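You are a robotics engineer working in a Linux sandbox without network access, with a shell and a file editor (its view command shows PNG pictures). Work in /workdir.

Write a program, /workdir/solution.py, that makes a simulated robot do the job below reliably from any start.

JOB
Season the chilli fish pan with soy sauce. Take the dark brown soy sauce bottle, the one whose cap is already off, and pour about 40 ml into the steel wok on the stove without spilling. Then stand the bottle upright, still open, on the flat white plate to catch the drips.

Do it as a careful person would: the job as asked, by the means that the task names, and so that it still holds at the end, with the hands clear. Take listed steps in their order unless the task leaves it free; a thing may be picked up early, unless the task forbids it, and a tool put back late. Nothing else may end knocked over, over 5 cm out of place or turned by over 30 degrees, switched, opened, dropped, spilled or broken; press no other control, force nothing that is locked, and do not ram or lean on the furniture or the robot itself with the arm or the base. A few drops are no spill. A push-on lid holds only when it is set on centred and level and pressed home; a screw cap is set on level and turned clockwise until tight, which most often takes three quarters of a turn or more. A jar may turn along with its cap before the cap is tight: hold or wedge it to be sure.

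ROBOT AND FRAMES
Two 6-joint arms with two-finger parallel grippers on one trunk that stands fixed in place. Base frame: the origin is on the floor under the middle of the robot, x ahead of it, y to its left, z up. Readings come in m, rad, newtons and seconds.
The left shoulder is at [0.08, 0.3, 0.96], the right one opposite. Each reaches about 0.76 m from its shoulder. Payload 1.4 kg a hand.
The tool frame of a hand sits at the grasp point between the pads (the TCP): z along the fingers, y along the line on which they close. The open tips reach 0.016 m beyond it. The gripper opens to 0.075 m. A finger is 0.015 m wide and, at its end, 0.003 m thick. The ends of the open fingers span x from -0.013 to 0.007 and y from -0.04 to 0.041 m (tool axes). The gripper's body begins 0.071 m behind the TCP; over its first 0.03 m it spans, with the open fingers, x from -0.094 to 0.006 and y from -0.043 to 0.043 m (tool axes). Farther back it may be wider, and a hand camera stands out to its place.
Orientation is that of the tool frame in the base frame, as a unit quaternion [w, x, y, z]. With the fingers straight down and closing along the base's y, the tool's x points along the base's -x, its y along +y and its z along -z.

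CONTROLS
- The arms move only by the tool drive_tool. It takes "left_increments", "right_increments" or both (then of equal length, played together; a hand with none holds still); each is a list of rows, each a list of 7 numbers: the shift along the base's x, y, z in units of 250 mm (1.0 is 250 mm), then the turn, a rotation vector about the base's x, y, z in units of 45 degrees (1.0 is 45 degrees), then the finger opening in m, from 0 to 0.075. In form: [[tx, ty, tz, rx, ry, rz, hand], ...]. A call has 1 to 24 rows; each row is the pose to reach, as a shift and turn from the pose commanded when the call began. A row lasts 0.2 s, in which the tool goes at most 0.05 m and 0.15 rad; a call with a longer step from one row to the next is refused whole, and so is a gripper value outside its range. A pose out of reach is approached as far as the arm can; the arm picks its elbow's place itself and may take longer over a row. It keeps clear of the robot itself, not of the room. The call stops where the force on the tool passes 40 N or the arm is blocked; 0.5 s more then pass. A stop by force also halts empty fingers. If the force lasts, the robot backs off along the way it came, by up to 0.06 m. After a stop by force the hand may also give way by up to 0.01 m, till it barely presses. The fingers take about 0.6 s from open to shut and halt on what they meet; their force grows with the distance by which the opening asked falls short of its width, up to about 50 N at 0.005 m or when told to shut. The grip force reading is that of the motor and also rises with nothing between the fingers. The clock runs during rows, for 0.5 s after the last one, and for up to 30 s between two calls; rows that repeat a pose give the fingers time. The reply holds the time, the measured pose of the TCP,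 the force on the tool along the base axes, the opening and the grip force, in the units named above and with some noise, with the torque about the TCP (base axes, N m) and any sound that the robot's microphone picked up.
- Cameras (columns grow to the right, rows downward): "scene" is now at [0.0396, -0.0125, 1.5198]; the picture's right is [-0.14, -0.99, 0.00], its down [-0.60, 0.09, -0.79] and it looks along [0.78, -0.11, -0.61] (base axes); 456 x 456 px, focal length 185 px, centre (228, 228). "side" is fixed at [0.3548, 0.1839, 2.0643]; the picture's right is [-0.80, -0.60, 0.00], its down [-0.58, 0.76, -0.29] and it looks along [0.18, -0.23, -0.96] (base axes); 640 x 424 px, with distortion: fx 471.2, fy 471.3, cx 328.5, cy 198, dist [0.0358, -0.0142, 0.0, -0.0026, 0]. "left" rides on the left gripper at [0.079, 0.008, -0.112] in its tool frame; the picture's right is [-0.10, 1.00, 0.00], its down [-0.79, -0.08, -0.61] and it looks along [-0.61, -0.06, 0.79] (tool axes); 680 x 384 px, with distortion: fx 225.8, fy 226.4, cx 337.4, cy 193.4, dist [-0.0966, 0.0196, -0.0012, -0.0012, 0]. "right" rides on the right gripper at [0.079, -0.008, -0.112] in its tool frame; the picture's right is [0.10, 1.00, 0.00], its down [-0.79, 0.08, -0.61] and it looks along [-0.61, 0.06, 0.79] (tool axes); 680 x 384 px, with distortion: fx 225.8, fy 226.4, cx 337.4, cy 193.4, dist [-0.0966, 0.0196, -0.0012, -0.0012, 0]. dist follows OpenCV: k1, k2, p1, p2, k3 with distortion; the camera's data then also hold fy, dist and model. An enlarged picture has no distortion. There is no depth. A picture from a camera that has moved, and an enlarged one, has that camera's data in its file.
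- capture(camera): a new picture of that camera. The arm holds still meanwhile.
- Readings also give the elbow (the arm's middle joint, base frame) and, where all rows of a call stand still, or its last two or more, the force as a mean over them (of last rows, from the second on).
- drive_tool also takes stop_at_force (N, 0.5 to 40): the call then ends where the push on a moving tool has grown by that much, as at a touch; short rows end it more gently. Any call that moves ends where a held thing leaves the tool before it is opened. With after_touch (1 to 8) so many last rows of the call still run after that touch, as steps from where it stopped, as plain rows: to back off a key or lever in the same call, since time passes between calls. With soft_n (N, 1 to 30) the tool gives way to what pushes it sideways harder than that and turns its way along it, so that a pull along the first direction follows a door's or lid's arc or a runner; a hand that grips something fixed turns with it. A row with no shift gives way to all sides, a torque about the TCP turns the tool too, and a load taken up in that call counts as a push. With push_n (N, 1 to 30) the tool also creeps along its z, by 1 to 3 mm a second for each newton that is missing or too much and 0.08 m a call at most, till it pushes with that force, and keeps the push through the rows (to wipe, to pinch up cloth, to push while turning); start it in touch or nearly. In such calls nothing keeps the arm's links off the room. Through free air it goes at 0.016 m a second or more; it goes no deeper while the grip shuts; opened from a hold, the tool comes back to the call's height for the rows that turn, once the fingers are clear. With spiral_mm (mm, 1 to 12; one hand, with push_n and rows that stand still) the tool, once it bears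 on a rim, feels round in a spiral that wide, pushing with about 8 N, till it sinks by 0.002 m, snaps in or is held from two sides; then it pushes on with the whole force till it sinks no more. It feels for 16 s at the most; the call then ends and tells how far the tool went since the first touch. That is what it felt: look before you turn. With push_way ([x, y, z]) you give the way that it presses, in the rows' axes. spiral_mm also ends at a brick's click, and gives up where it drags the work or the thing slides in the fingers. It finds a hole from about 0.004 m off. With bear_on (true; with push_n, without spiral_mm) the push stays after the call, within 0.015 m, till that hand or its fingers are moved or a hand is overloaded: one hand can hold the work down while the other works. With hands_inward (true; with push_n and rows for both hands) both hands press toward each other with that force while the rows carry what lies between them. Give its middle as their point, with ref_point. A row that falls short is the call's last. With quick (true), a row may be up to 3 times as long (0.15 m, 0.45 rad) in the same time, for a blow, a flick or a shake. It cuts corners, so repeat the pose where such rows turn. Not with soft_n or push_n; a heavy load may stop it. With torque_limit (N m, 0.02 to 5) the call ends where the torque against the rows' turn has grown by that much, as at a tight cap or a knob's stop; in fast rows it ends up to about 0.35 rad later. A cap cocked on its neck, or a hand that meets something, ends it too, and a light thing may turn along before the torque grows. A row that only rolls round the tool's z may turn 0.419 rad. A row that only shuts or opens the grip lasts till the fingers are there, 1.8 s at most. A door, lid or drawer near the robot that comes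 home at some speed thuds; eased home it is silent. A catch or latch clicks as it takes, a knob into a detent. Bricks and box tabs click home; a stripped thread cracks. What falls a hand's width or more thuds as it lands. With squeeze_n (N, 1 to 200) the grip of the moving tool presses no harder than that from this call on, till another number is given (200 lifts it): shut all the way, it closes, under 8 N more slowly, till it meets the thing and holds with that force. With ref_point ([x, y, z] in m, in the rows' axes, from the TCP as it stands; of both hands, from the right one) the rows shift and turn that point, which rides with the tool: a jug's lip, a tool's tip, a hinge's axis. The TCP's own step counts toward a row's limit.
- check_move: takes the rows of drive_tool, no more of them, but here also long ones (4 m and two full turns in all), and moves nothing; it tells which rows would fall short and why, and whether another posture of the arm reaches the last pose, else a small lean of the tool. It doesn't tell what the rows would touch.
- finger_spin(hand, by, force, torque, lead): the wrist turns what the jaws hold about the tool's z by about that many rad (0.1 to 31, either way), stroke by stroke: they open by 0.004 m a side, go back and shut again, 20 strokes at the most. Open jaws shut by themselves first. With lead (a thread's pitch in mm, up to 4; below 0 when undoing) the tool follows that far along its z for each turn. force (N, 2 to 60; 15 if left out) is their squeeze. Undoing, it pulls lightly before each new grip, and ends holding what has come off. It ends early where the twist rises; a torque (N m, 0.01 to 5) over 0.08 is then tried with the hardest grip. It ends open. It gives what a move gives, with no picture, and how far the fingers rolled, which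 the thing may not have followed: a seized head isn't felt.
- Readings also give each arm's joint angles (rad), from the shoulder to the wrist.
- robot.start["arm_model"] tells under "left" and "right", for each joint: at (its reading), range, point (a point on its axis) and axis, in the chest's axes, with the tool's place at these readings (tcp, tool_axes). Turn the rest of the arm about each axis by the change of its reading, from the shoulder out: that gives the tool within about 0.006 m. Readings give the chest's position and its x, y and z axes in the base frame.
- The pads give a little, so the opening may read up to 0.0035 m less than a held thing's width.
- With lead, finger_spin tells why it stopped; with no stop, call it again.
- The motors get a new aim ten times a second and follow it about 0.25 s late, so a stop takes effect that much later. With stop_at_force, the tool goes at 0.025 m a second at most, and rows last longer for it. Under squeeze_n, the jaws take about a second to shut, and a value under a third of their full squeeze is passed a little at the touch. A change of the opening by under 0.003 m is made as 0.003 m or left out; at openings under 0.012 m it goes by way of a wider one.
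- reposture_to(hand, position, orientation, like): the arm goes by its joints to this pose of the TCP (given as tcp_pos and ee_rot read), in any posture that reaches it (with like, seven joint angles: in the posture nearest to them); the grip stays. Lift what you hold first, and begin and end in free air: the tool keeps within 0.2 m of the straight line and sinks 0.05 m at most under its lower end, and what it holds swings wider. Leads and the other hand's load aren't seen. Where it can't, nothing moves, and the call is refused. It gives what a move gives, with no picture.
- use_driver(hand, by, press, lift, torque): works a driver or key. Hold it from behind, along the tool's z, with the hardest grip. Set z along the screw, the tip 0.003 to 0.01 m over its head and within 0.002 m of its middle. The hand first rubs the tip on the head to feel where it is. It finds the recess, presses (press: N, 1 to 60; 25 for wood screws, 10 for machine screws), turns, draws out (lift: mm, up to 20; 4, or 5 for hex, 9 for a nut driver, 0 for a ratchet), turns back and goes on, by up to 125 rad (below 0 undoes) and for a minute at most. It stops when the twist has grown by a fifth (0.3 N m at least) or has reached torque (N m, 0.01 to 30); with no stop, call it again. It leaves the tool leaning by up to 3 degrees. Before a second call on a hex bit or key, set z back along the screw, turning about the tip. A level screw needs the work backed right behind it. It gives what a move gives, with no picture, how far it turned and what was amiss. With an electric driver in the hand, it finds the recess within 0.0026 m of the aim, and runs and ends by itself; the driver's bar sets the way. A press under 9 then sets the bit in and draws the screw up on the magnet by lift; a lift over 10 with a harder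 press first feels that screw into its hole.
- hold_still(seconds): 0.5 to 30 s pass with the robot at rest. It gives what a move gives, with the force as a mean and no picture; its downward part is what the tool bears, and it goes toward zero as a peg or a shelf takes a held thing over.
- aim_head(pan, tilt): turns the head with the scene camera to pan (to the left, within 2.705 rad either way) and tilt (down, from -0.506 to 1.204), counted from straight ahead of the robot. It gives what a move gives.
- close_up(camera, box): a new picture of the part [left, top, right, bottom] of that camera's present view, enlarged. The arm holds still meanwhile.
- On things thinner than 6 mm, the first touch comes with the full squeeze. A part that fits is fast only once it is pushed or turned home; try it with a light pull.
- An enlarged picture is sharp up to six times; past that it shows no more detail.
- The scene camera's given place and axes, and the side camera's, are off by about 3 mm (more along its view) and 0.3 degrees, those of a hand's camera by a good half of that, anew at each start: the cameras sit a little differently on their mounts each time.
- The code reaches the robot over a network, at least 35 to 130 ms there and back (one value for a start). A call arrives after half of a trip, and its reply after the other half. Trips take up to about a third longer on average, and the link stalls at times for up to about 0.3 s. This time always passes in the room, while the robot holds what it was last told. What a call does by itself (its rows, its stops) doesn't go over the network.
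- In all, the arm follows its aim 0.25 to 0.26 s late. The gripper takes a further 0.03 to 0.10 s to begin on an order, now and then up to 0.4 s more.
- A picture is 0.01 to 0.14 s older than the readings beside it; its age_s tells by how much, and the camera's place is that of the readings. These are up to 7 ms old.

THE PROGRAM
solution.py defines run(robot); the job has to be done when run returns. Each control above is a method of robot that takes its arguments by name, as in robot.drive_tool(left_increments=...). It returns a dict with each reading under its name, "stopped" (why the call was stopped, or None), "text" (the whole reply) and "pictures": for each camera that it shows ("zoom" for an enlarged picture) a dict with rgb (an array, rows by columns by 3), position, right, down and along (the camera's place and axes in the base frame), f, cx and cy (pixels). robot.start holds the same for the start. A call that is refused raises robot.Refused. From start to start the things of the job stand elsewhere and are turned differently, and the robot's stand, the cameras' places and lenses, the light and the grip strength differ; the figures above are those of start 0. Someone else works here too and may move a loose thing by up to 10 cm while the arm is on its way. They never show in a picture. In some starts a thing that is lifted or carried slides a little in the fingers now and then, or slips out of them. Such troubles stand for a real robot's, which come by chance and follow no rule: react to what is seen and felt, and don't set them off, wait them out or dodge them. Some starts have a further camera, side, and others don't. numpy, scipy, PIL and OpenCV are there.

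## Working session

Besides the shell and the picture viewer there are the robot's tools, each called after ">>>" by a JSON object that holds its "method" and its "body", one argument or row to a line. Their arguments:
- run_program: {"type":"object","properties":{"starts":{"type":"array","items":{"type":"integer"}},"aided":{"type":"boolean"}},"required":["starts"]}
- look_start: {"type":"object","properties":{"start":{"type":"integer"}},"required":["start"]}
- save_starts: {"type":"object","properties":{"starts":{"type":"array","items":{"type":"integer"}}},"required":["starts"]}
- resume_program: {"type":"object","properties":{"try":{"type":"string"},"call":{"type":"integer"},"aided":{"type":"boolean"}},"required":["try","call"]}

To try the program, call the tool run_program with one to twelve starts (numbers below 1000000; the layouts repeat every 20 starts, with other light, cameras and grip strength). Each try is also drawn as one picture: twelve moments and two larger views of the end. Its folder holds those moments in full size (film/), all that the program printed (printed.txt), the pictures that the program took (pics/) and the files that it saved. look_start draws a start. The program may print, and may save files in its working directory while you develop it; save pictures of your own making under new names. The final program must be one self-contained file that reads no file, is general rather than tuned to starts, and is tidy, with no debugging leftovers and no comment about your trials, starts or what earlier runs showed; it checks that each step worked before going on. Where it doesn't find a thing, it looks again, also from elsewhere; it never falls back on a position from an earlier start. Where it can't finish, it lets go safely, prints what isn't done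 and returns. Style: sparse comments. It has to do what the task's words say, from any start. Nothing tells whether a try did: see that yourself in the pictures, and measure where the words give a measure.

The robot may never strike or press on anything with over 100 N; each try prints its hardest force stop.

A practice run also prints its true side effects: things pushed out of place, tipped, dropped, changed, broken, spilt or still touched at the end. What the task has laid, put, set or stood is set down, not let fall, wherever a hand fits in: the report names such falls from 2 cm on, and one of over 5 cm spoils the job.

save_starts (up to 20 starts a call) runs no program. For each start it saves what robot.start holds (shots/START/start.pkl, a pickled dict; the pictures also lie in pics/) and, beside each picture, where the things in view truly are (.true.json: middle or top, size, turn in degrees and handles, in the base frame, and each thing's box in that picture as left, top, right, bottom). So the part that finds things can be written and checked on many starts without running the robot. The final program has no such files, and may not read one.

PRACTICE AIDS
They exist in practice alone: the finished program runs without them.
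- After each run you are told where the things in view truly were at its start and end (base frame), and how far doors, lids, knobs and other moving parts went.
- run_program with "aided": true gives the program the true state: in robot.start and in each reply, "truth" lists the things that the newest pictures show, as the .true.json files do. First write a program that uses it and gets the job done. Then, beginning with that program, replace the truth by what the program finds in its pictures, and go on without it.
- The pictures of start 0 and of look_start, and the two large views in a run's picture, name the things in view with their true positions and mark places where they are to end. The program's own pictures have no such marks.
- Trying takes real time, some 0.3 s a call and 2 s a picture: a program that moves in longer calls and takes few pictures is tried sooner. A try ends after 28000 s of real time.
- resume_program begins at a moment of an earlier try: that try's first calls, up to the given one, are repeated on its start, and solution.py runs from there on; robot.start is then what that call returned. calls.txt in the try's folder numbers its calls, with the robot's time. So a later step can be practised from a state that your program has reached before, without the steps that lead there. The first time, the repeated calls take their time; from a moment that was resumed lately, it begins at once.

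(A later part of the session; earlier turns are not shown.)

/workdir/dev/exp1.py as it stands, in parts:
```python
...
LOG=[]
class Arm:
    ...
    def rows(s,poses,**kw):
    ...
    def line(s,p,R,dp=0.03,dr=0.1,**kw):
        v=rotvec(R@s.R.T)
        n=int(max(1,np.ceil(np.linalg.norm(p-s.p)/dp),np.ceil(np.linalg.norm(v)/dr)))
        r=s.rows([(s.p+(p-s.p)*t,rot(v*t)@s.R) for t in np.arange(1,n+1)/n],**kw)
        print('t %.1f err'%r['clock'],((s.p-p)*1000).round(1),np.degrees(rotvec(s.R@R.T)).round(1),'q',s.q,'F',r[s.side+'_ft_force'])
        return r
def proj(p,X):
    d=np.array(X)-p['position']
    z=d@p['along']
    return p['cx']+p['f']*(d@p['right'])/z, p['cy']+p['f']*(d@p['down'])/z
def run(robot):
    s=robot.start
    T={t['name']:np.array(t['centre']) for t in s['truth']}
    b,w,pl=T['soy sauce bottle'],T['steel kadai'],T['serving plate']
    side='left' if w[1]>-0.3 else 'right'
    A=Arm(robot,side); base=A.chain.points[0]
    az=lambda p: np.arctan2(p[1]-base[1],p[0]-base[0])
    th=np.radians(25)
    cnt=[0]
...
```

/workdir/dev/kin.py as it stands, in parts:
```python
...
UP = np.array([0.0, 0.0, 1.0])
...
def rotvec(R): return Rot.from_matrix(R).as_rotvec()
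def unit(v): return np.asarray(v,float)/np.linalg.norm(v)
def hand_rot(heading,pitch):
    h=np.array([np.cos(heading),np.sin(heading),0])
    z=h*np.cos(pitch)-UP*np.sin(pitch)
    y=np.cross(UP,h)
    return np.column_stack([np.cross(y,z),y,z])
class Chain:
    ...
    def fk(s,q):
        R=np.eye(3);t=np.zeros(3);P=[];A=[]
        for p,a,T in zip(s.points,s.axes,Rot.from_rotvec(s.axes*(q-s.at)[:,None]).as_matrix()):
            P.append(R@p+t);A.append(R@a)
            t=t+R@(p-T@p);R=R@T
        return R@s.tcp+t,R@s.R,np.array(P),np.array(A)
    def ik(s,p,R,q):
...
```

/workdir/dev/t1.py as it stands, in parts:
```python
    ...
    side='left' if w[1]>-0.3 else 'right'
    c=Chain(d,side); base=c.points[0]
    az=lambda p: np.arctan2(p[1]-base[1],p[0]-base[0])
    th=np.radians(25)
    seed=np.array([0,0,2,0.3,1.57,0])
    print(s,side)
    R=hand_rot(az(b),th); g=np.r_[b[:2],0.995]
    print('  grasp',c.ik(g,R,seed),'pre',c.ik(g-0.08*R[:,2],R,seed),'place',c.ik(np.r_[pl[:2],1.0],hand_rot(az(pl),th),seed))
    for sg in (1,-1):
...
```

View /workdir/runs/003_start1/film.png

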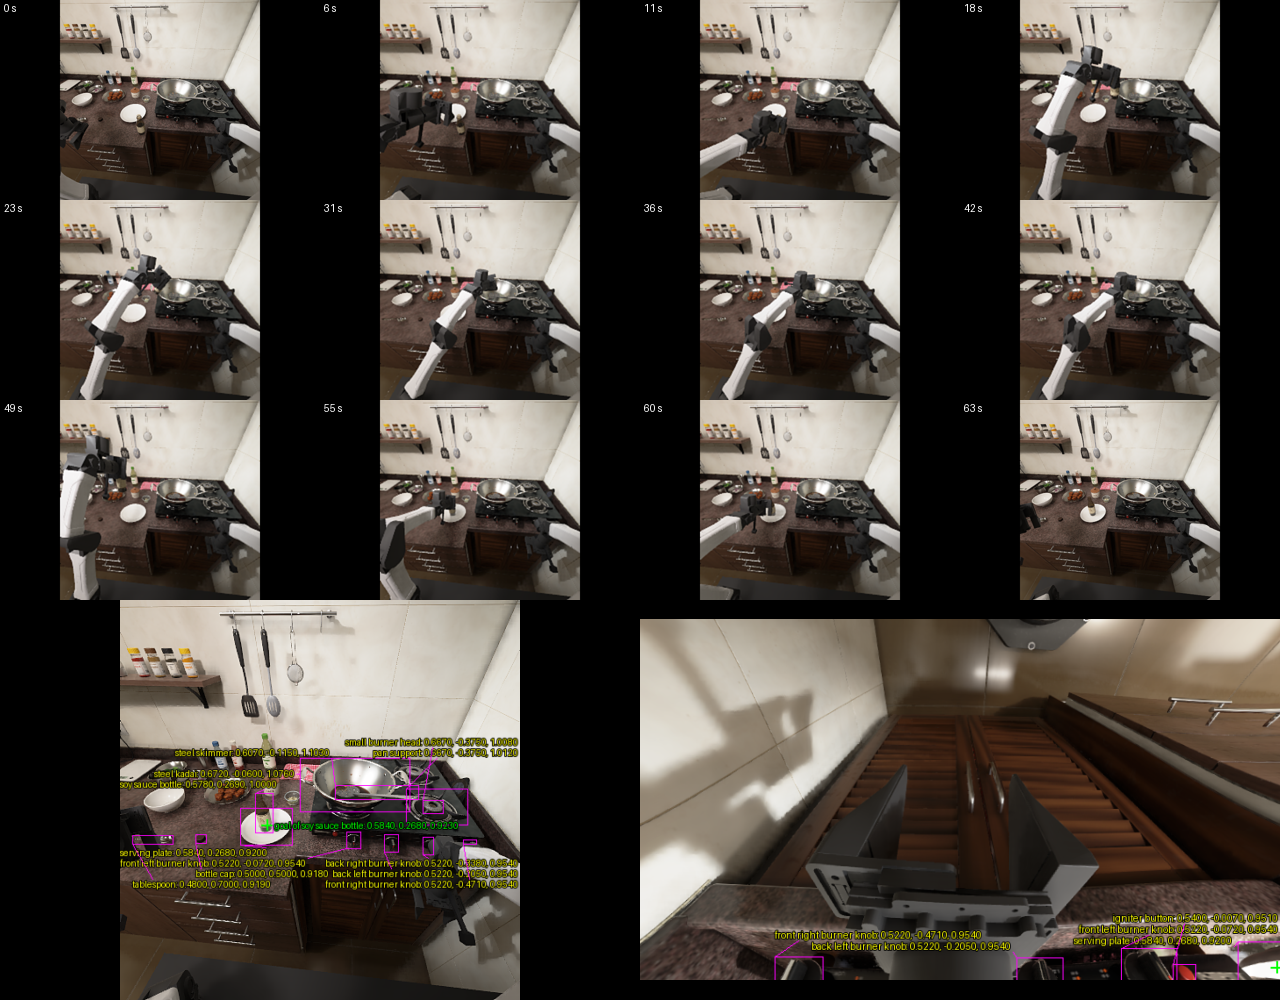

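```bash
cd /workdir; cat > dev/sheet.py <<'E'
import sys,glob
from PIL import Image, ImageDraw
def sheet(files,cols,out,w=None):
    ims=[Image.open(f).convert('RGB') for f in files]
    if w: ims=[i.resize((w,int(i.height*w/i.width)),Image.LANCZOS) for i in ims]
    W=max(i.width for i in ims);H=max(i.height for i in ims)
    S=Image.new('RGB',(W*cols,H*((len(ims)+cols-1)//cols)))
    for k,(i,f) in enumerate(zip(ims,files)):
        ImageDraw.Draw(i).text((3,3),f.split('/')[-1],fill=(0,255,0))
        S.paste(i,((k%cols)*W,(k//cols)*H))
    S.save(out)
if __name__=='__main__':
    d=sys.argv[1]; cols=int(sys.argv[2]); w=int(sys.argv[3])
    sheet([glob.glob(f'{d}/pics/{int(n):03d}_*.png')[0] for n in sys.argv[4:]],cols,'dev/s.png',w or None)
E
python3 dev/sheet.py runs/003_start1 3 600 7 10 15 25 33 42 50 55 59; cp dev/s.png dev/s1.png;  python3 dev/sheet.py runs/003_start1 4 420 43 51 60 64 16 52 65 84
```

```text
(no output)
```

View /workdir/dev/s1.png

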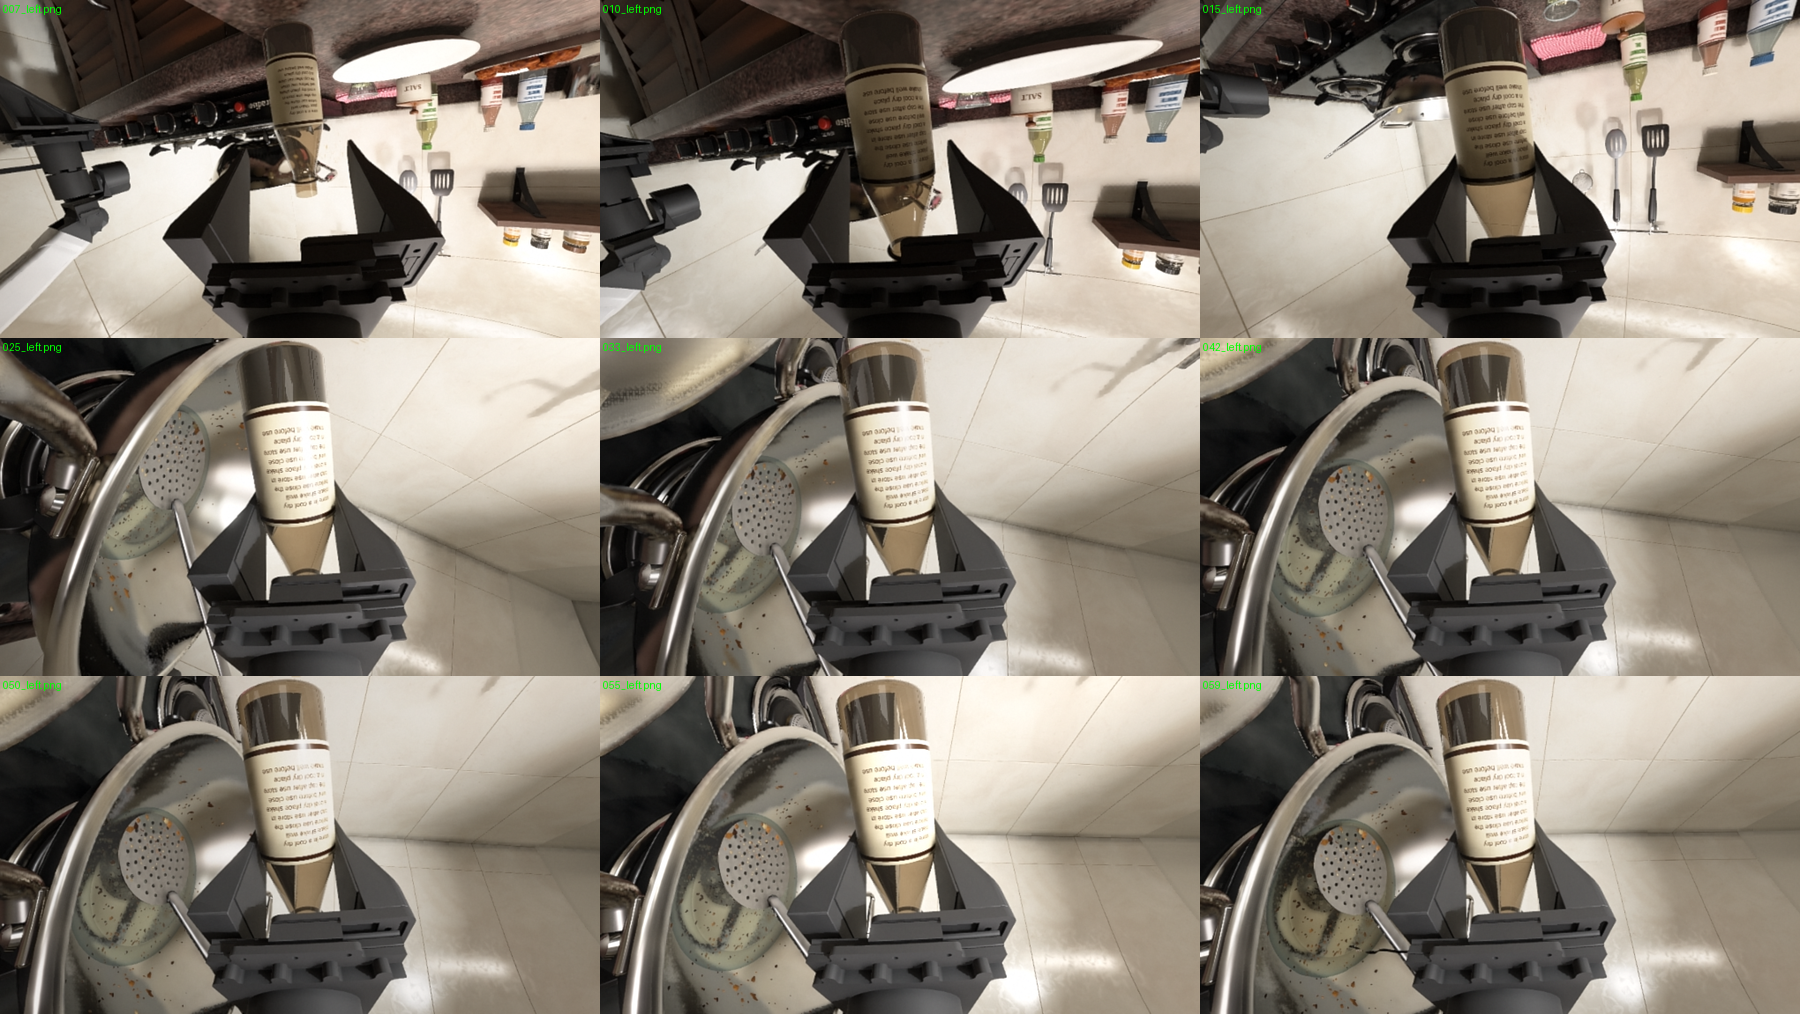

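View /workdir/dev/s.png

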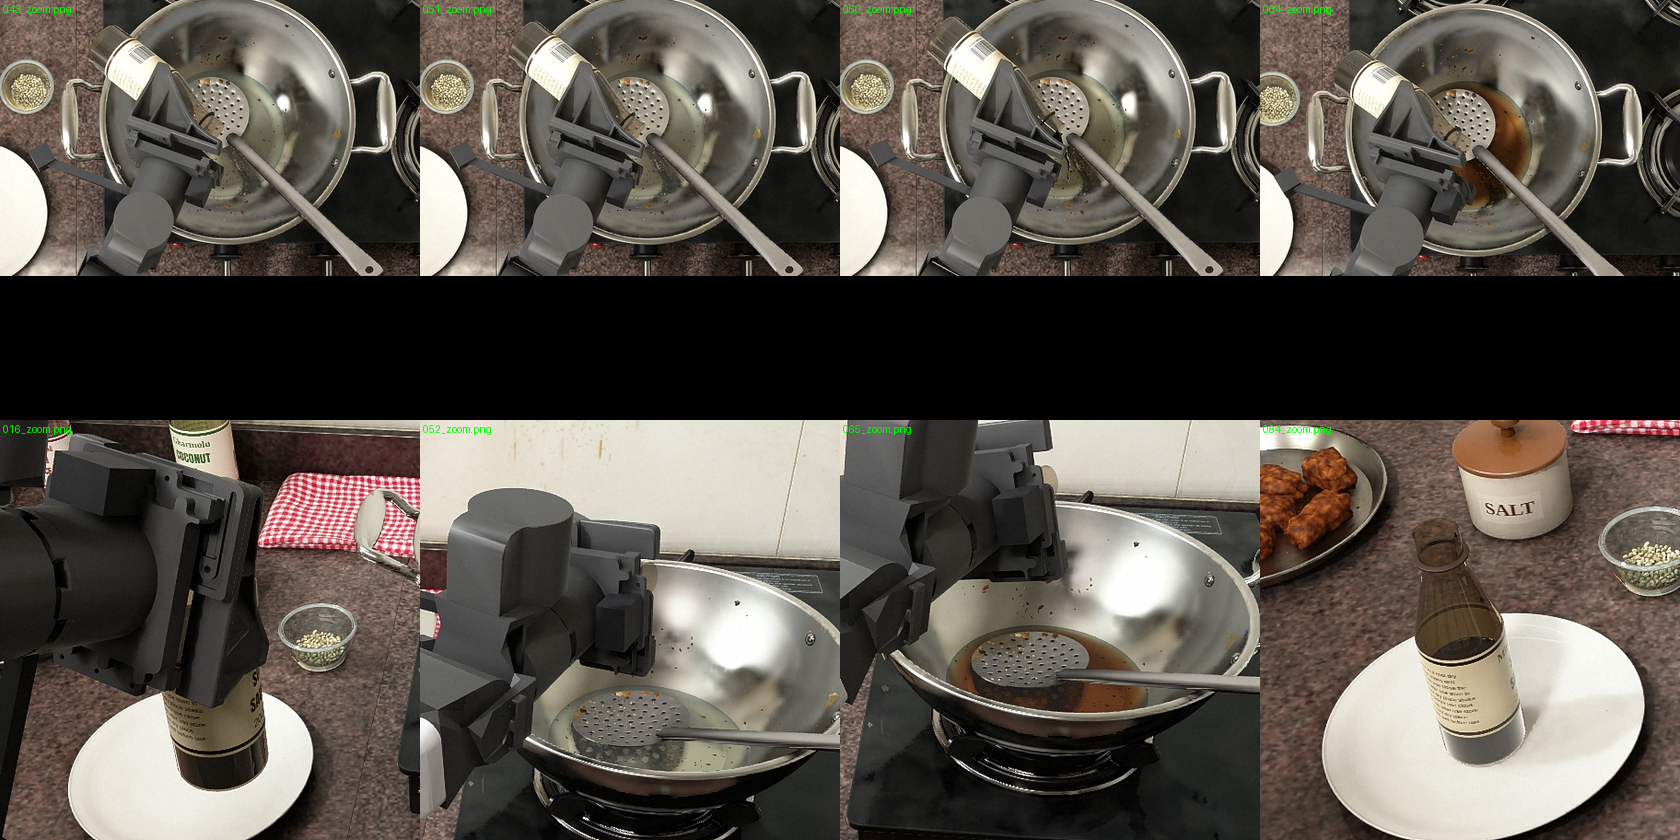

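```bash
cd /workdir; cat > dev/plan.py <<'E'
from scipy.optimize import least_squares
COUNTER=0.91
WOK_R,WOK_TOP,WOK_HANDLES=0.149,1.131,0.195
BOTTLE_R,BOTTLE_H,NECK_R=0.0255,0.168,0.012
PITCH=np.radians(25); GRIP_H=0.085
HAND=np.array([[x,y,z,0.003] for x in (-0.094,-0.044,0.006) for y in (-0.043,0.043) for z in (-0.071,-0.11)]
    +[[x,y,z,0.003] for x,z in ((-0.003,0.014),(-0.05,-0.03),(0.006,-0.03)) for y in (-0.04,0.04)]
    +[[0.079,0,-0.117,0.024],[0.03,0,-0.125,0.012],[-0.1,0,-0.1,0.018],[-0.044,0,-0.135,0.036],[-0.044,0,-0.17,0.042]])
def seg_dist(P,a,b):
    t=np.clip((P-a)@(b-a)/((b-a)@(b-a)),0,1)
    return np.linalg.norm(P-a-t[:,None]*(b-a),axis=1)
def skimmer_line(wok,way):
    u=np.array([np.cos(way),np.sin(way),0]); c=np.r_[wok[:2],0]
    return c-0.03*u+1.045*UP,c+0.255*u+1.183*UP
def clearance(B,wok,way):
    P,r=B[:,:3],B[:,3]
    out=np.linalg.norm(P[:,:2]-wok[:2],axis=1)-WOK_HANDLES; up=P[:,2]-WOK_TOP
    d=np.where((out>0)&(up>0),np.hypot(out,up),np.maximum(out,up))
    d=np.minimum(d,seg_dist(P,*skimmer_line(wok,way))-0.012)
    return np.minimum(d,P[:,2]-COUNTER)-r
def balls(chain,q,foot,axis):
    p,R,P,A=chain.fk(q)
    out=[np.c_[p+HAND[:,:3]@R.T,HAND[:,3]]]
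    out.append(np.c_[P[2]+np.linspace(0,1,7)[:,None]*(P[3]-P[2]),np.full(7,0.04)])
    if foot is not None:
        s=np.array([0.012,0.05,0.1,0.155])
        out.append(np.c_[p+(foot+s[:,None]*axis)@R.T,[0.028,0.026,0.026,0.017]])
    return np.vstack(out)
def rolled(q,d): return q+np.array([0,0,0,0,0,d])
def plan_pour(chain,wok,way,foot,axis):
    best=None
    base=chain.points[0]; az=np.arctan2(wok[1]-base[1],wok[0]-base[0])
    sk=[np.r_[e[:2],0] for e in skimmer_line(wok,way)]
    front=unit(np.array([0,0,1.0])-axis[2]*axis)
    for sg in (1,-1):
        roll=sg*np.sign(chain.axes[5]@chain.R[:,2])
        def cost(q):
            p,R,P,A=chain.fk(q); a=R@axis
            lip=p+R@foot+BOTTLE_H*a
            land=np.r_[lip[:2]+0.015*a[:2],0]
            off=np.linalg.norm(land[:2]-wok[:2])
            near=np.concatenate([clearance(balls(chain,rolled(q,roll*d),foot,axis),wok,way) for d in (-0.3,0.0,0.15)])
            tool=min(seg_dist(land[None],*sk)[0]-0.008,np.linalg.norm(land-sk[0])-0.05)
            return np.r_[30*(a[2]-np.cos(np.radians(87))),15*((R@front)[2]+np.sin(np.radians(7))),
                8*off,120*max(0,off-0.075),60*max(0,0.03-tool),20*(lip[2]-1.18),5*max(0,0.95-q[2]),40*max(0,0.7-q[2]),
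                0.4*(q[4]-np.pi/2),150*np.maximum(0,0.022-near),10*np.maximum(0,np.r_[chain.lo+0.25-q,q-chain.hi+0.25])]
        for yaw in (-0.4,0.4):
            q0=np.array([az*chain.axes[0][2],0.4,1.4,0,np.pi/2+yaw,roll*1.5])
            f=least_squares(cost,q0,max_nfev=40)
            if f.x[5]*roll>0 and (best is None or f.cost<best[0]): best=(f.cost,f.x,roll)
    return best
E
cat > dev/t2.py <<'E'
exec(open('dev/kin.py').read()); exec(open('dev/plan.py').read())
import pickle,json,time
np.set_printoptions(precision=3,suppress=True)
for s in [0,1,2,6,7,8,9,16,17]:
    d=pickle.load(open(f'shots/{s}/start.pkl','rb'))
    TT={t['name']:t for t in json.load(open(f'shots/{s}/pics/000_side.true.json'))['things']}
    T={n:np.array(t['centre']) for n,t in TT.items()}
    b,w,pl=T['soy sauce bottle'],T['steel kadai'],T['serving plate']
    way=np.radians(TT['steel skimmer']['yaw'])
    side='left' if w[1]>-0.3 else 'right'
    c=Chain(d,side)
    axis=hand_rot(0,PITCH).T@UP; foot=-GRIP_H*axis
    t=time.time()
    cost,q,roll=plan_pour(c,w,way,foot,axis)
    p,R,_,_=c.fk(q); a=R@axis; lip=p+R@foot+BOTTLE_H*a
    front=unit(np.array([0,0,1.0])-axis[2]*axis)
    print(s,side,'%.2f %.1fs'%(cost,time.time()-t),q,roll,'lip',lip-np.r_[w[:2],0],'off %.3f'%np.linalg.norm((lip+0.015*a-w)[:2]),'a',a,'beta %.1f'%np.degrees(-np.arcsin((R@front)[2])),'clr %.3f'%clearance(balls(c,rolled(q,-0.3*roll),foot,axis),w,way).min())
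E
python3 dev/t2.py
```

```text
0 left 15.11 0.5s [ 0.56   0.854  0.685 -0.006  1.957 -1.559] -1.0 lip [-0.084  0.072  1.21 ] off 0.110 a [-0.573 -0.819  0.009] beta -2.5 clr 0.017
1 left 0.91 0.5s [ 0.547  0.686  0.817  0.182  1.975 -1.526] -1.0 lip [-0.059  0.05   1.218] off 0.077 a [-0.543 -0.838  0.044] beta 5.5 clr 0.020
2 left 9.69 0.5s [ 0.634  0.837  0.689  0.032  1.87  -1.551] -1.0 lip [-0.07   0.072  1.211] off 0.101 a [-0.697 -0.717  0.016] beta -1.2 clr 0.017
6 right 0.32 0.5s [-0.742 -0.169  1.906 -0.034  1.68  -1.561] -1.0 lip [-0.042 -0.062  1.212] off 0.060 a [0.406 0.912 0.051] beta 7.0 clr 0.022
7 right 0.33 0.4s [-0.557 -0.155  1.891 -0.025  1.902 -1.53 ] -1.0 lip [-0.044 -0.061  1.212] off 0.060 a [0.442 0.896 0.051] beta 7.0 clr 0.022
8 left 2.79 0.5s [ 0.579  0.791  0.7    0.134  1.842 -1.546] -1.0 lip [-0.06   0.055  1.214] off 0.083 a [-0.676 -0.736  0.031] beta 2.5 clr 0.018
9 left 0.47 0.4s [ 0.455  0.634  0.909  0.176  2.146 -1.494] -1.0 lip [-0.036  0.079  1.212] off 0.076 a [-0.303 -0.952  0.048] beta 6.6 clr 0.021
16 right 0.35 0.4s [-0.152 -0.136  1.879 -0.037  1.346  1.546] 1.0 lip [-0.005  0.079  1.212] off 0.066 a [-0.351 -0.935  0.051] beta 7.0 clr 0.022
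17 right 0.33 0.4s [-0.606  0.037  1.714 -0.043  1.818 -1.543] -1.0 lip [-0.043 -0.062  1.212] off 0.060 a [0.409 0.911 0.051] beta 7.0 clr 0.022
```

```bash
cd /workdir; python3 - <<'E'
s=open('dev/plan.py').read()
s=s.replace("PITCH=np.radians(25); GRIP_H=0.085","PITCH=np.radians(21); GRIP_H=0.083")
s=s.replace("-0.012)\n    return np.minimum","-0.025)\n    return np.minimum")
s=s.replace("30*(a[2]-np.cos(np.radians(87))),15*((R@front)[2]+np.sin(np.radians(7)))","200*(a[2]-np.cos(np.radians(86))),25*((R@front)[2]+np.sin(np.radians(4)))")
s=s.replace("120*max(0,off-0.075)","60*max(0,off-0.075)").replace("40*max(0,0.7-q[2])","40*max(0,0.65-q[2])").replace("(-0.3,0.0,0.15)","(-0.22,0.0,0.15)").replace("0.022-near","0.02-near")
s=s.replace("[0.079,0,-0.117,0.024]","[0.079,0,-0.117,0.02]")
s+='''
def spline(knots,n):
    t=np.linspace(0,1,n)[:,None]
    return (1-t)**3*knots[0]+3*t*(1-t)**2*knots[1]+3*t**2*(1-t)*knots[2]+t**3*knots[3]
def route(chain,qa,qb,wok,way,foot,axis):
    gap=lambda q: clearance(balls(chain,q,foot,axis),wok,way)
    lean=lambda q: np.arccos((chain.fk(q)[1]@axis)[2])
    t=np.linspace(0,1,14)[1:-1,None]
    need=np.minimum(0.045,np.minimum(gap(qa)+0.08*t,gap(qb)+0.08*(1-t)))
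    most=max(lean(qa),lean(qb))
    x0=np.r_[(2*qa+qb)/3,(qa+2*qb)/3]
    def cost(x):
        Q=spline([qa,x[:6],x[6:],qb],14)[1:-1]
        return np.r_[x-x0,100*np.maximum(0,need-[gap(q) for q in Q]).ravel(),[10*max(0,lean(q)-most) for q in Q],
            10*np.maximum(0,min(0.8,qa[2],qb[2])-Q[:,2]),10*np.maximum(0,np.r_[chain.lo+0.1-Q,Q-chain.hi+0.1]).ravel()]
    x=least_squares(cost,x0,max_nfev=15).x
    return spline([qa,x[:6],x[6:],qb],60)
'''
open('dev/plan.py','w').write(s)
s=open('dev/t2.py').read().replace('q,-0.3*roll','q,-0.22*roll')
s+='''    base=c.points[0]
    az=lambda p: np.arctan2(p[1]-base[1],p[0]-base[0])
    for P in (b,pl):
        qa=c.ik(np.r_[P[:2],1.1],hand_rot(az(P),PITCH),[0,0,2,0.3,1.57,0]); t=time.time()
        Q=route(c,qa,rolled(q,-0.22*roll),w,way,foot,axis)
        if s in (0,6): print('   route %.1fs'%(time.time()-t),np.array([clearance(balls(c,x,foot,axis),w,way).min() for x in Q[::6]]),np.array([np.degrees(np.arccos((c.fk(x)[1]@axis)[2])) for x in Q[::6]]).round())
'''
open('dev/t2.py','w').write(s)
E
python3 dev/t2.py
```

```text
0 left 4.47 0.5s [ 0.551  0.832  0.65   0.16   1.996 -1.492] -1.0 lip [-0.082  0.082  1.207] off 0.112 a [-0.467 -0.881  0.069] beta 2.5 clr 0.018
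   route 0.3s [0.091 0.118 0.109 0.086 0.066 0.053 0.047 0.043 0.038 0.029] [ 0.  8. 16. 24. 32. 40. 47. 54. 62. 69.]
   route 0.3s [0.03  0.038 0.045 0.047 0.047 0.046 0.045 0.043 0.038 0.03 ] [ 0. 11. 21. 31. 39. 48. 55. 61. 66. 71.]
1 left 0.39 0.4s [ 0.509  0.664  0.915  0.091  2.043 -1.485] -1.0 lip [-0.04   0.076  1.208] off 0.077 a [-0.386 -0.92   0.07 ] beta 3.9 clr 0.019
2 left 3.03 0.5s [ 0.64   0.808  0.688  0.153  2.014 -1.49 ] -1.0 lip [-0.065  0.086  1.207] off 0.103 a [-0.529 -0.846  0.069] beta 2.8 clr 0.018
6 right 0.29 0.4s [-0.364 -0.361  2.098 -0.074  1.348  1.51 ] 1.0 lip [-0.008  0.075  1.208] off 0.063 a [-0.481 -0.874  0.07 ] beta 4.0 clr 0.020
   route 0.3s [0.091 0.111 0.104 0.088 0.076 0.066 0.055 0.045 0.038 0.031] [ 0.  8. 16. 25. 33. 40. 48. 55. 62. 69.]
   route 0.4s [0.01  0.025 0.036 0.043 0.047 0.048 0.048 0.046 0.04  0.031] [ 0.  9. 18. 26. 34. 41. 48. 55. 62. 69.]
7 right 0.29 0.4s [-0.227 -0.282  2.045 -0.101  1.431  1.518] 1.0 lip [-0.011  0.074  1.208] off 0.063 a [-0.433 -0.899  0.07 ] beta 4.0 clr 0.020
8 left 1.02 0.5s [ 0.568  0.73   0.798  0.125  1.815 -1.507] -1.0 lip [-0.063  0.058  1.212] off 0.086 a [-0.631 -0.773  0.07 ] beta 3.4 clr 0.018
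9 left 0.35 0.4s [ 0.43   0.558  1.085  0.028  2.005 -1.489] -1.0 lip [-0.038  0.074  1.208] off 0.074 a [-0.348 -0.935  0.07 ] beta 4.0 clr 0.020
16 right 0.28 0.4s [-0.159 -0.202  1.986 -0.122  1.367  1.512] 1.0 lip [-0.017  0.071  1.208] off 0.061 a [-0.312 -0.948  0.07 ] beta 4.0 clr 0.020
17 right 0.32 0.3s [-0.49  -0.044  1.827 -0.122  1.444  1.519] 1.0 lip [-0.034 -0.021  1.213] off 0.054 a [-0.662 -0.747  0.07 ] beta 4.0 clr 0.019
```

```bash
cd /workdir; python3 - <<'E'
s=open('dev/plan.py').read()
s=s.replace("60*max(0,off-0.075),60*max(0,0.03-tool)","100*max(0,off-0.08),60*max(0,0.025-tool)")
open('dev/plan.py','w').write(s)
s=open('dev/exp1.py').read()
i=s.index('def run(robot)')
s=s[:i]+'''
def follow(A,Q,dp=0.02,dr=0.07):
    P=[A.chain.fk(q)[:2] for q in Q]
    p0,R0=A.chain.fk(A.q)[:2]
    keep=[];last=P[0]
    for k,(p,R) in enumerate(P[1:]):
        if np.linalg.norm(p-last[0])>dp or np.linalg.norm(rotvec(R@last[1].T))>dr or k==len(P)-2:
            keep.append((p,R));last=(p,R)
    r=A.rows([(p-p0+A.p,R@R0.T@A.R) for p,R in keep])
    print('t %.1f follow dq'%r['clock'],(A.q-Q[-1]).round(3),'model',((p0-A.p)*0+A.chain.fk(A.q)[0]-A.p).round(4))
def run(robot):
    s=robot.start
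    TT={t['name']:t for t in s['truth']}
    T={n:np.array(t['centre']) for n,t in TT.items()}
    b,w,pl=T['soy sauce bottle'],T['steel kadai'],T['serving plate']
    way=np.radians(TT['steel skimmer']['yaw'])
    side='left' if w[1]>-0.3 else 'right'
    A=Arm(robot,side); c=A.chain; base=A.chain.points[0]
    az=lambda p: np.arctan2(p[1]-base[1],p[0]-base[0])
    th=PITCH
    def rec(tag,r):
        bt=[t for t in r['truth'] if t['name']=='soy sauce bottle']
        LOG.append((tag,r,A.p,A.R,A.q))
        if bt and tag=='hand': print(len(LOG)-1,tag,[v for k,v in bt[0].items() if k not in('name','size')])
    def zoom(cam,X,h):
        u,v=proj(s['pictures'][cam],X)
        rec('zoom '+cam,robot.close_up(camera=cam,box=[int(u-h),int(v-h),int(u+h),int(v+h)]))
    def hand(): rec('hand',robot.capture(camera=side))
    def hz(box): rec('hz',robot.close_up(camera=side,box=box))
    zoom('scene',b,32)
    a0=az(A.p)
    A.line(np.r_[base[:2]+0.25*np.array([np.cos(a0),np.sin(a0)]),1.17],hand_rot(a0,th))
    R=hand_rot(az(b),th); g=np.r_[b[:2],COUNTER+GRIP_H]
    pre=g-0.085*R[:,2]
    A.line(np.r_[pre[:2],1.17],R)
    A.line(pre,R); A.line(pre,R)
    hand(); hz([240,0,440,130]); hz([240,110,440,240])
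    A.line(g,R,dp=0.015); A.line(g,R)
    hand()
    A.gap=0.0
    r=A.rows([(A.p,A.R)]*6,squeeze_n=200); print('gap',r[side+'_finger_gap'],r[side+'_grasp_force'])
    hand()
    A.line(g+[0,0,0.11],R)
    hand()
    axis=hand_rot(0,PITCH).T@UP; foot=-GRIP_H*axis
    cost,q,roll=plan_pour(c,w,way,foot,axis)
    q0=rolled(q,-0.22*roll)
    follow(A,route(c,A.q,q0,w,way,foot,axis))
    follow(A,np.linspace(A.q,q0,10))
    def tilt(): return np.degrees(np.arccos((A.R@axis)[2]))
    cx=325 if side=='left' else 350
    def look():
        print('read tilt %.2f'%tilt(),A.p)
        hand(); hz([cx-80,0,cx+80,90]); hz([cx-80,195,cx+80,285])
    def turn(d):
        follow(A,np.linspace(A.q,rolled(A.q,d*roll),10),dr=0.03)
    look(); zoom('side',w,90)
    for d in (0.1,0.05,0.04,0.03,0.02,0.02):
        turn(d); look()
        if d<0.035:
            robot.hold_still(seconds=1); hand(); robot.hold_still(seconds=2); hand()
    zoom('side',w,90)
    turn(-0.16); look(); turn(-0.1); look()
    R=hand_rot(az(b),th)
    qb=c.ik(g+[0,0,0.11],R,[0,0,2,0.3,1.57,0])
    follow(A,route(c,A.q,qb,w,way,foot,axis))
    A.line(g+[0,0,0.02],R);A.line(g-[0,0,0.004],R,dp=0.005)
    hand()
    A.gap=0.075
    A.rows([(A.p,A.R)]*4)
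    A.line(A.p-0.1*R[:,2],R)
    A.line(np.r_[A.p[:2],1.17],R)
    A.line(np.r_[base[:2]+0.25*np.array([np.cos(a0),np.sin(a0)]),1.17],hand_rot(a0,th))
    zoom('scene',b,32); zoom('side',w,90)
    pickle.dump(LOG,open('log.pkl','wb'))
    print('.'*1500)
'''
open('dev/exp2.py','w').write(s)
E
python3 dev/t2.py | grep -v route; cat dev/kin.py dev/plan.py dev/exp2.py > solution.py
```

```text
0 left 6.82 0.4s [ 0.552  0.847  0.645  0.126  1.987 -1.494] -1.0 lip [-0.08   0.078  1.207] off 0.108 a [-0.478 -0.876  0.069] beta 1.1 clr 0.016
1 left 0.38 0.5s [ 0.491  0.652  0.935  0.082  1.982 -1.491] -1.0 lip [-0.039  0.079  1.208] off 0.079 a [-0.425 -0.902  0.07 ] beta 3.9 clr 0.020
2 left 3.95 0.4s [ 0.641  0.836  0.648  0.149  2.002 -1.492] -1.0 lip [-0.063  0.081  1.208] off 0.099 a [-0.541 -0.838  0.069] beta 1.9 clr 0.016
6 right 0.28 0.4s [-0.637 -0.19   1.973 -0.113  1.999 -1.489] -1.0 lip [-0.039 -0.059  1.208] off 0.056 a [0.647 0.759 0.07 ] beta 4.0 clr 0.020
7 right 0.27 0.4s [-0.249 -0.265  2.032 -0.105  1.373  1.512] 1.0 lip [-0.006  0.071  1.208] off 0.059 a [-0.4   -0.914  0.07 ] beta 4.0 clr 0.020
8 left 1.00 0.5s [ 0.583  0.747  0.784  0.129  2.046 -1.486] -1.0 lip [-0.05   0.077  1.208] off 0.086 a [-0.451 -0.89   0.07 ] beta 3.3 clr 0.018
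9 left 0.34 0.4s [ 0.421  0.584  1.043  0.042  1.982 -1.491] -1.0 lip [-0.032  0.075  1.208] off 0.071 a [-0.361 -0.93   0.07 ] beta 4.0 clr 0.020
16 right 0.27 0.3s [-0.154 -0.175  1.964 -0.127  1.382  1.513] 1.0 lip [-0.01   0.07   1.208] off 0.058 a [-0.32  -0.945  0.07 ] beta 4.0 clr 0.020
17 right 0.30 0.4s [-0.444 -0.028  1.813 -0.123  1.563  1.53 ] 1.0 lip [-0.03  -0.017  1.213] off 0.049 a [-0.715 -0.696  0.07 ] beta 4.0 clr 0.019
```

>>> {"method": "run_program", "body": {
  "starts": [0,6],
  "aided": true
}}

```text
start 0: the program ran to its end; ended at 55 s after 76 calls; force stops 0; side effects: none; picture: runs/004_start0/film.png
truly, at the start (base frame, m): soy sauce bottle middle [0.402, 0.114, 0.994], turned -46.0 degrees; steel kadai middle [0.722, -0.11, 1.076], turned -89.0 degrees; serving plate middle [0.65, 0.15, 0.92], turned -90.0 degrees; back left burner knob middle [0.572, -0.255, 0.954], turned to 0.0 degrees (shut 0.0, open 170.0); back right burner knob middle [0.572, -0.388, 0.954], turned to 0.0 degrees (shut 0.0, open 170.0); front left burner knob middle [0.572, -0.122, 0.954], turned to 0.0 degrees (shut 0.0, open 170.0); bottle cap middle [0.55, 0.45, 0.918], turned -90.0 degrees; front right burner knob middle [0.572, -0.521, 0.954], turned to 0.0 degrees (shut 0.0, open 170.0); igniter button middle [0.59, -0.057, 0.951], slid to -0.0 (shut 0.0, open 0.006); top drawer unit drawer middle [0.612, 0.385, 0.779], slid to 0.0 (shut 0.0, open 0.475); pan support middle [0.717, -0.425, 1.012], turned -41.0 degrees; small burner head middle [0.717, -0.425, 1.008], turned -40.0 degrees; steel skimmer middle [0.658, -0.165, 1.103], turned -142.0 degrees; tablespoon middle [0.53, 0.65, 0.919], turned -90.0 degrees;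 pan support middle [0.722, -0.11, 1.012], turned -43.0 degrees; second drawer unit drawer middle [0.612, 0.385, 0.635], slid to 0.0 (shut 0.0, open 0.475)
truly, at the end (base frame, m): soy sauce bottle middle [0.384, 0.135, 0.994], turned -41.0 degrees; steel kadai middle [0.722, -0.11, 1.076], turned -89.0 degrees; serving plate middle [0.65, 0.15, 0.92], turned -90.0 degrees; back left burner knob middle [0.572, -0.255, 0.954], turned to 0.0 degrees (shut 0.0, open 170.0); back right burner knob middle [0.572, -0.388, 0.954], turned to 0.0 degrees (shut 0.0, open 170.0); front left burner knob middle [0.572, -0.122, 0.954], turned to 0.0 degrees (shut 0.0, open 170.0); front right burner knob middle [0.572, -0.521, 0.954], turned to 0.0 degrees (shut 0.0, open 170.0); igniter button middle [0.59, -0.057, 0.951], slid to -0.0 (shut 0.0, open 0.006); bottle cap middle [0.55, 0.45, 0.918], turned -90.0 degrees; pan support middle [0.717, -0.425, 1.012], turned -41.0 degrees; small burner head middle [0.717, -0.425, 1.008], turned -40.0 degrees; steel skimmer middle [0.657, -0.165, 1.103], turned -142.0 degrees; pan support middle [0.722, -0.11, 1.012], turned -43.0 degrees
truly, parts that move: back left burner knob turns from 0 (shut) to 170 (open) degrees: 0 at the start, 0 to 0 on the way, 0 at the end; back right burner knob turns from 0 (shut) to 170 (open) degrees: 0 at the start, 0 to 0 on the way, 0 at the end; front left burner knob turns from 0 (shut) to 170 (open) degrees: 0 at the start, 0 to 0 on the way, 0 at the end; front right burner knob turns from 0 (shut) to 170 (open) degrees: 0 at the start, 0 to 0 on the way, 0 at the end; igniter button slides from 0 (shut) to 6 (open) mm: -0 at the start, -0 to -0 on the way, -0 at the end; top drawer unit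 drawer slides from 0 (shut) to 475 (open) mm: 0 at the start, 0 to 0 on the way, 0 at the end; second drawer unit drawer slides from 0 (shut) to 475 (open) mm: 0 at the start, 0 to 0 on the way, 0 at the end
  0.0002]
read tilt 80.56 [0.6862 0.0368 1.1859]
36 hand [[0.679, 0.03, 1.163], -33.0, 82, [1.119, 1.206]]
t 41.4 follow dq [-0.002 -0.004 -0.004 -0.009  0.007 -0.001] model [ 0.0006  0.0005 -0.0005]
read tilt 75.21 [0.6849 0.0378 1.1887]
39 hand [[0.678, 0.033, 1.167], -33.0, 77, [1.118, 1.216]]
t 45.8 follow dq [ 0.013  0.002 -0.015  0.029  0.024  0.016] model [0.0003 0.0002 0.0005]
t 47.0 err [-3.5  1.5  4.8] [-0.5 -0.1  0.3] q [ 0.499 -0.337  2.412 -0.145  1.574  0.009] F [0.6, -2.0, 3.1]
t 48.8 err [ 2.8 -3.2 10.5] [-1.1 -1.6 -0. ] q [ 0.501 -0.283  2.475 -0.288  1.573  0.005] F [-0.4, 0.7, 3.0]
42 hand [[0.394, 0.128, 0.996], -41.0, 8, [0.909, 1.083]]
t 51.8 err [ 0.8 -3.7 -2.6] [-0.1 -0.1  0.1] q [ 0.524 -0.74   2.541  0.134  1.595  0.01 ] F [2.1, -1.3, 1.8]
t 53.5 err [-0.3  4.7 -5.6] [ 0.5  0.2 -0.4] q [ 0.501 -0.607  1.939  0.614  1.571 -0.007] F [-2.7, -0.4, -5.8]
t 55.0 err [ 2.6 -0.3  4.4] [-0.1  0.1 -0.3] q [ 0.002 -0.749  1.929  0.759  1.557 -0.003] F [0.6, -2.9, -2.2]
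............................................................................................................................................................................................................................................................................................................................................................................................................................................................................................................................................................................................................................................................................................................................................................................................................................................................................................................................................................................................................................................................................................................................................................................................................................................................................................................................................................................................................................................................................................................................................................

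start 6: the program ran to its end; ended at 65 s after 78 calls; force stops 0; side effects: none; picture: runs/004_start6/film.png
truly, at the start (base frame, m): soy sauce bottle middle [0.502, -0.093, 0.994], turned -111.0 degrees; steel kadai middle [0.433, -0.518, 1.076], turned -134.0 degrees; serving plate middle [0.551, -0.26, 0.92], turned -45.0 degrees; igniter button middle [0.377, -0.387, 0.951], slid to -0.0 (shut 0.0, open 0.006); front left burner knob middle [0.318, -0.42, 0.954], turned to 0.0 degrees (shut 0.0, open 170.0); steel skimmer middle [0.348, -0.511, 1.103], turned 173.0 degrees; large burner head middle [0.433, -0.518, 1.008], turned -60.0 degrees; pan support middle [0.433, -0.518, 1.012], turned -88.0 degrees; back left burner knob middle [0.224, -0.514, 0.954], turned to 0.0 degrees (shut 0.0, open 170.0); chopped garlic bowl middle [0.672, -0.396, 0.929], turned -135.0 degrees; back right burner knob middle [0.13, -0.608, 0.954], turned to 0.0 degrees (shut 0.0, open 170.0); salt pot lid middle [0.806, -0.361, 0.984], turned -135.0 degrees; gas stove middle [0.42, -0.719, 0.958], turned -135.0 degrees; salt pot middle [0.806, -0.361, 0.941], turned -127.0 degrees; bottle cap middle [0.707, 0.0, 0.918], turned -135.0 degrees
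truly, at the end (base frame, m): soy sauce bottle middle [0.502, -0.096, 0.994], turned -110.0 degrees; steel kadai middle [0.433, -0.518, 1.076], turned -134.0 degrees; serving plate middle [0.551, -0.26, 0.92], turned -45.0 degrees; steel skimmer middle [0.348, -0.511, 1.103], turned 173.0 degrees; igniter button middle [0.377, -0.387, 0.951], slid to -0.0 (shut 0.0, open 0.006); front left burner knob middle [0.318, -0.42, 0.954], turned to 0.0 degrees (shut 0.0, open 170.0); pan support middle [0.433, -0.518, 1.012], turned -88.0 degrees; back left burner knob middle [0.224, -0.514, 0.954], turned to 0.0 degrees (shut 0.0, open 170.0); back right burner knob middle [0.13, -0.608, 0.954], turned to 0.0 degrees (shut 0.0, open 170.0); chopped garlic bowl middle [0.672, -0.396, 0.929], turned -135.0 degrees
truly, parts that move: igniter button slides from 0 (shut) to 6 (open) mm: -0 at the start, -0 to -0 on the way, -0 at the end; front left burner knob turns from 0 (shut) to 170 (open) degrees: 0 at the start, 0 to 0 on the way, 0 at the end; back left burner knob turns from 0 (shut) to 170 (open) degrees: 0 at the start, 0 to 0 on the way, 0 at the end; back right burner knob turns from 0 (shut) to 170 (open) degrees: 0 at the start, 0 to 0 on the way, 0 at the end; top drawer unit drawer slides from 0 (shut) to 475 (open) mm: 0 at the start, 0 to 0 on the way, 0 at the end; second drawer unit drawer slides from 0 (shut) to 475 (open) mm: 0 at the start, 0 to 0 on the way, 0 at the end; front right burner knob turns from 0 (shut) to 170 (open) degrees: 0 at the start, 0 to 0 on the way, 0 at the end
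0.0006]
read tilt 80.44 [ 0.337  -0.6429  1.2012]
36 hand [[0.342, -0.637, 1.195], 150.0, 81, [1.147, 1.244]]
t 47.5 follow dq [-0.003 -0.002  0.    -0.002 -0.002 -0.   ] model [0.0001 0.0007 0.0005]
read tilt 75.14 [ 0.3367 -0.6431  1.197 ]
39 hand [[0.343, -0.637, 1.192], 154.0, 76, [1.136, 1.247]]
t 55.5 follow dq [ 0.027  0.004 -0.058  0.058  0.066  0.019] model [ 0.0003 -0.0001  0.0004]
t 56.9 err [-1.5  0.3 -5.3] [ 0.2  1.2 -0.2] q [ 0.438  0.087  2.066 -0.197  1.569  0.012] F [-2.9, -0.8, 0.5]
t 58.3 err [0.9 0.3 6.7] [ 0.5 -1.   0.7] q [ 0.433  0.106  2.128 -0.316  1.557 -0.005] F [-0.7, 0.9, 3.0]
42 hand [[0.501, -0.095, 0.994], -110.0, 1, [0.91, 1.079]]
t 61.5 err [ 4.7  0.2 -0.6] [ 0.2 -0.9 -0.1] q [ 0.435 -0.291  2.328 -0.117  1.571 -0.003] F [4.4, 3.2, 1.1]
t 63.1 err [-5.3 -3.1 -2.5] [-0.4  0.5 -0.2] q [ 0.431 -0.272  1.749  0.471  1.569 -0.003] F [-3.7, -0.3, -5.2]
t 65.2 err [1.9 0.3 6.1] [ 0.1 -0.4  0.1] q [ 0.007 -0.754  1.93   0.752  1.569  0.   ] F [1.0, 1.3, 1.2]
.........................................................................................................................................................................................................................................................................................................................................................................................................................................................................................................................................................................................................................................................................................................................................................................................................................................................................................................................................................................................................................................................................................................................................................................................................................................................................................................................................................................................................................................................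...................................................................................................
```

```bash
cd /workdir; head -52 runs/004_start0/printed.txt | cut -c1-130 | grep -v follow; cat > dev/lsheet.py <<'E'
import sys,pickle,cv2,numpy as np
L=pickle.load(open(sys.argv[1]+'/log.pkl','rb'))
cols=int(sys.argv[2]);w=int(sys.argv[3])
ims=[]
for n in sys.argv[4:]:
    im=list(L[int(n)][1]['pictures'].values())[0]['rgb']
    im=cv2.resize(im,(w,int(w*im.shape[0]/im.shape[1])),interpolation=cv2.INTER_AREA)
    cv2.putText(im,n,(3,15),0,0.5,(0,255,0),1); ims.append(im)
H=max(i.shape[0] for i in ims)
S=np.zeros((H*((len(ims)+cols-1)//cols),w*cols,3),np.uint8)
for k,i in enumerate(ims): S[(k//cols)*H:(k//cols)*H+i.shape[0],(k%cols)*w:(k%cols+1)*w]=i
cv2.imwrite('dev/s.png',S[:,:,::-1])
E
python3 dev/lsheet.py runs/004_start0 3 600 1 2 3 7 8 9 20 21 22 31 28 29
```

```text
t 3.0 err [-2.1 -0.9 -5.5] [-0.1  1.2 -0.2] q [ 0.012 -0.768  1.962  0.764  1.569  0.002] F [1.1, 1.8, 0.9]
t 4.6 err [-1.2  3.5  0.3] [-0.3 -0.4  0.9] q [ 0.494 -0.586  1.918  0.599  1.578  0.005] F [-0.9, 2.0, -3.6]
t 6.2 err [ 4.3 -2.1  6.2] [-0.4 -1.  -0.5] q [ 0.492 -0.689  2.543  0.066  1.559 -0.007] F [0.5, 0.2, 3.7]
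t 6.9 err [ 2.1 -1.3  0.1] [ 0.2 -0.   0. ] q [ 5.010e-01 -6.910e-01  2.552e+00  7.700e-02  1.574e+00 -2.000e-03] F [2.6, 0.6, 0.6
1 hand [[0.402, 0.114, 0.994], -46.0, 0, [0.91, 1.078]]
t 8.8 err [-6.8  1.9 -4.1] [ 0.5  0.8 -0.3] q [ 5.030e-01 -3.020e-01  2.489e+00 -2.340e-01  1.569e+00 -2.000e-03] F [-3.3, 2.8, -1
t 9.6 err [ 1.  -0.5  1.3] [ 0.1 -0.2  0.1] q [ 5.010e-01 -2.790e-01  2.466e+00 -2.510e-01  1.576e+00 -2.000e-03] F [-2.1, 1.2, 0.
4 hand [[0.402, 0.114, 0.994], -46.0, 0, [0.91, 1.078]]
gap 0.0484 50.4
5 hand [[0.406, 0.122, 0.994], -42.0, 0, [0.91, 1.078]]
t 13.3 err [ -0.2   0.3 -20.1] [1.6 2.7 0.2] q [ 0.499 -0.325  2.089  0.229  1.576  0.   ] F [0.5, 0.0, -5.4]
6 hand [[0.403, 0.125, 1.082], -42.0, 3, [0.996, 1.167]]
read tilt 74.44 [0.6844 0.0405 1.1889]
7 hand [[0.677, 0.036, 1.167], -33.0, 76, [1.117, 1.217]]
read tilt 79.11 [0.6832 0.0387 1.1858]
11 hand [[0.676, 0.034, 1.165], -32.0, 81, [1.119, 1.21]]
read tilt 81.89 [0.6839 0.0378 1.1858]
14 hand [[0.677, 0.032, 1.163], -32.0, 83, [1.121, 1.205]]
read tilt 84.26 [0.6857 0.0366 1.1828]
17 hand [[0.678, 0.031, 1.159], -32.0, 86, [1.12, 1.198]]
read tilt 85.69 [0.6853 0.0364 1.189 ]
20 hand [[0.678, 0.031, 1.165], -32.0, 87, [1.127, 1.202]]
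23 hand [[0.678, 0.031, 1.165], -32.0, 87, [1.127, 1.202]]
24 hand [[0.678, 0.031, 1.165], -32.0, 87, [1.127, 1.202]]
read tilt 87.05 [0.6848 0.0367 1.1923]
25 hand [[0.678, 0.031, 1.168], -32.0, 88, [1.133, 1.204]]
28 hand [[0.678, 0.031, 1.169], -32.0, 88, [1.133, 1.204]]
29 hand [[0.678, 0.031, 1.169], -32.0, 88, [1.133, 1.204]]
read tilt 88.09 [0.686  0.0365 1.1955]
30 hand [[0.679, 0.03, 1.168], -31.0, 89, [1.135, 1.202]]
33 hand [[0.679, 0.03, 1.167], -31.0, 89, [1.133, 1.201]]
34 hand [[0.679, 0.03, 1.167], -31.0, 89, [1.133, 1.201]]
read tilt 80.56 [0.6862 0.0368 1.1859]
36 hand [[0.679, 0.03, 1.163], -33.0, 82, [1.119, 1.206]]
read tilt 75.21 [0.6849 0.0378 1.1887]
39 hand [[0.678, 0.033, 1.167], -33.0, 77, [1.118, 1.216]]
t 47.0 err [-3.5  1.5  4.8] [-0.5 -0.1  0.3] q [ 0.499 -0.337  2.412 -0.145  1.574  0.009] F [0.6, -2.0, 3.1]
t 48.8 err [ 2.8 -3.2 10.5] [-1.1 -1.6 -0. ] q [ 0.501 -0.283  2.475 -0.288  1.573  0.005] F [-0.4, 0.7, 3.0]
42 hand [[0.394, 0.128, 0.996], -41.0, 8, [0.909, 1.083]]
t 51.8 err [ 0.8 -3.7 -2.6] [-0.1 -0.1  0.1] q [ 0.524 -0.74   2.541  0.134  1.595  0.01 ] F [2.1, -1.3, 1.8]
t 53.5 err [-0.3  4.7 -5.6] [ 0.5  0.2 -0.4] q [ 0.501 -0.607  1.939  0.614  1.571 -0.007] F [-2.7, -0.4, -5.8]
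```

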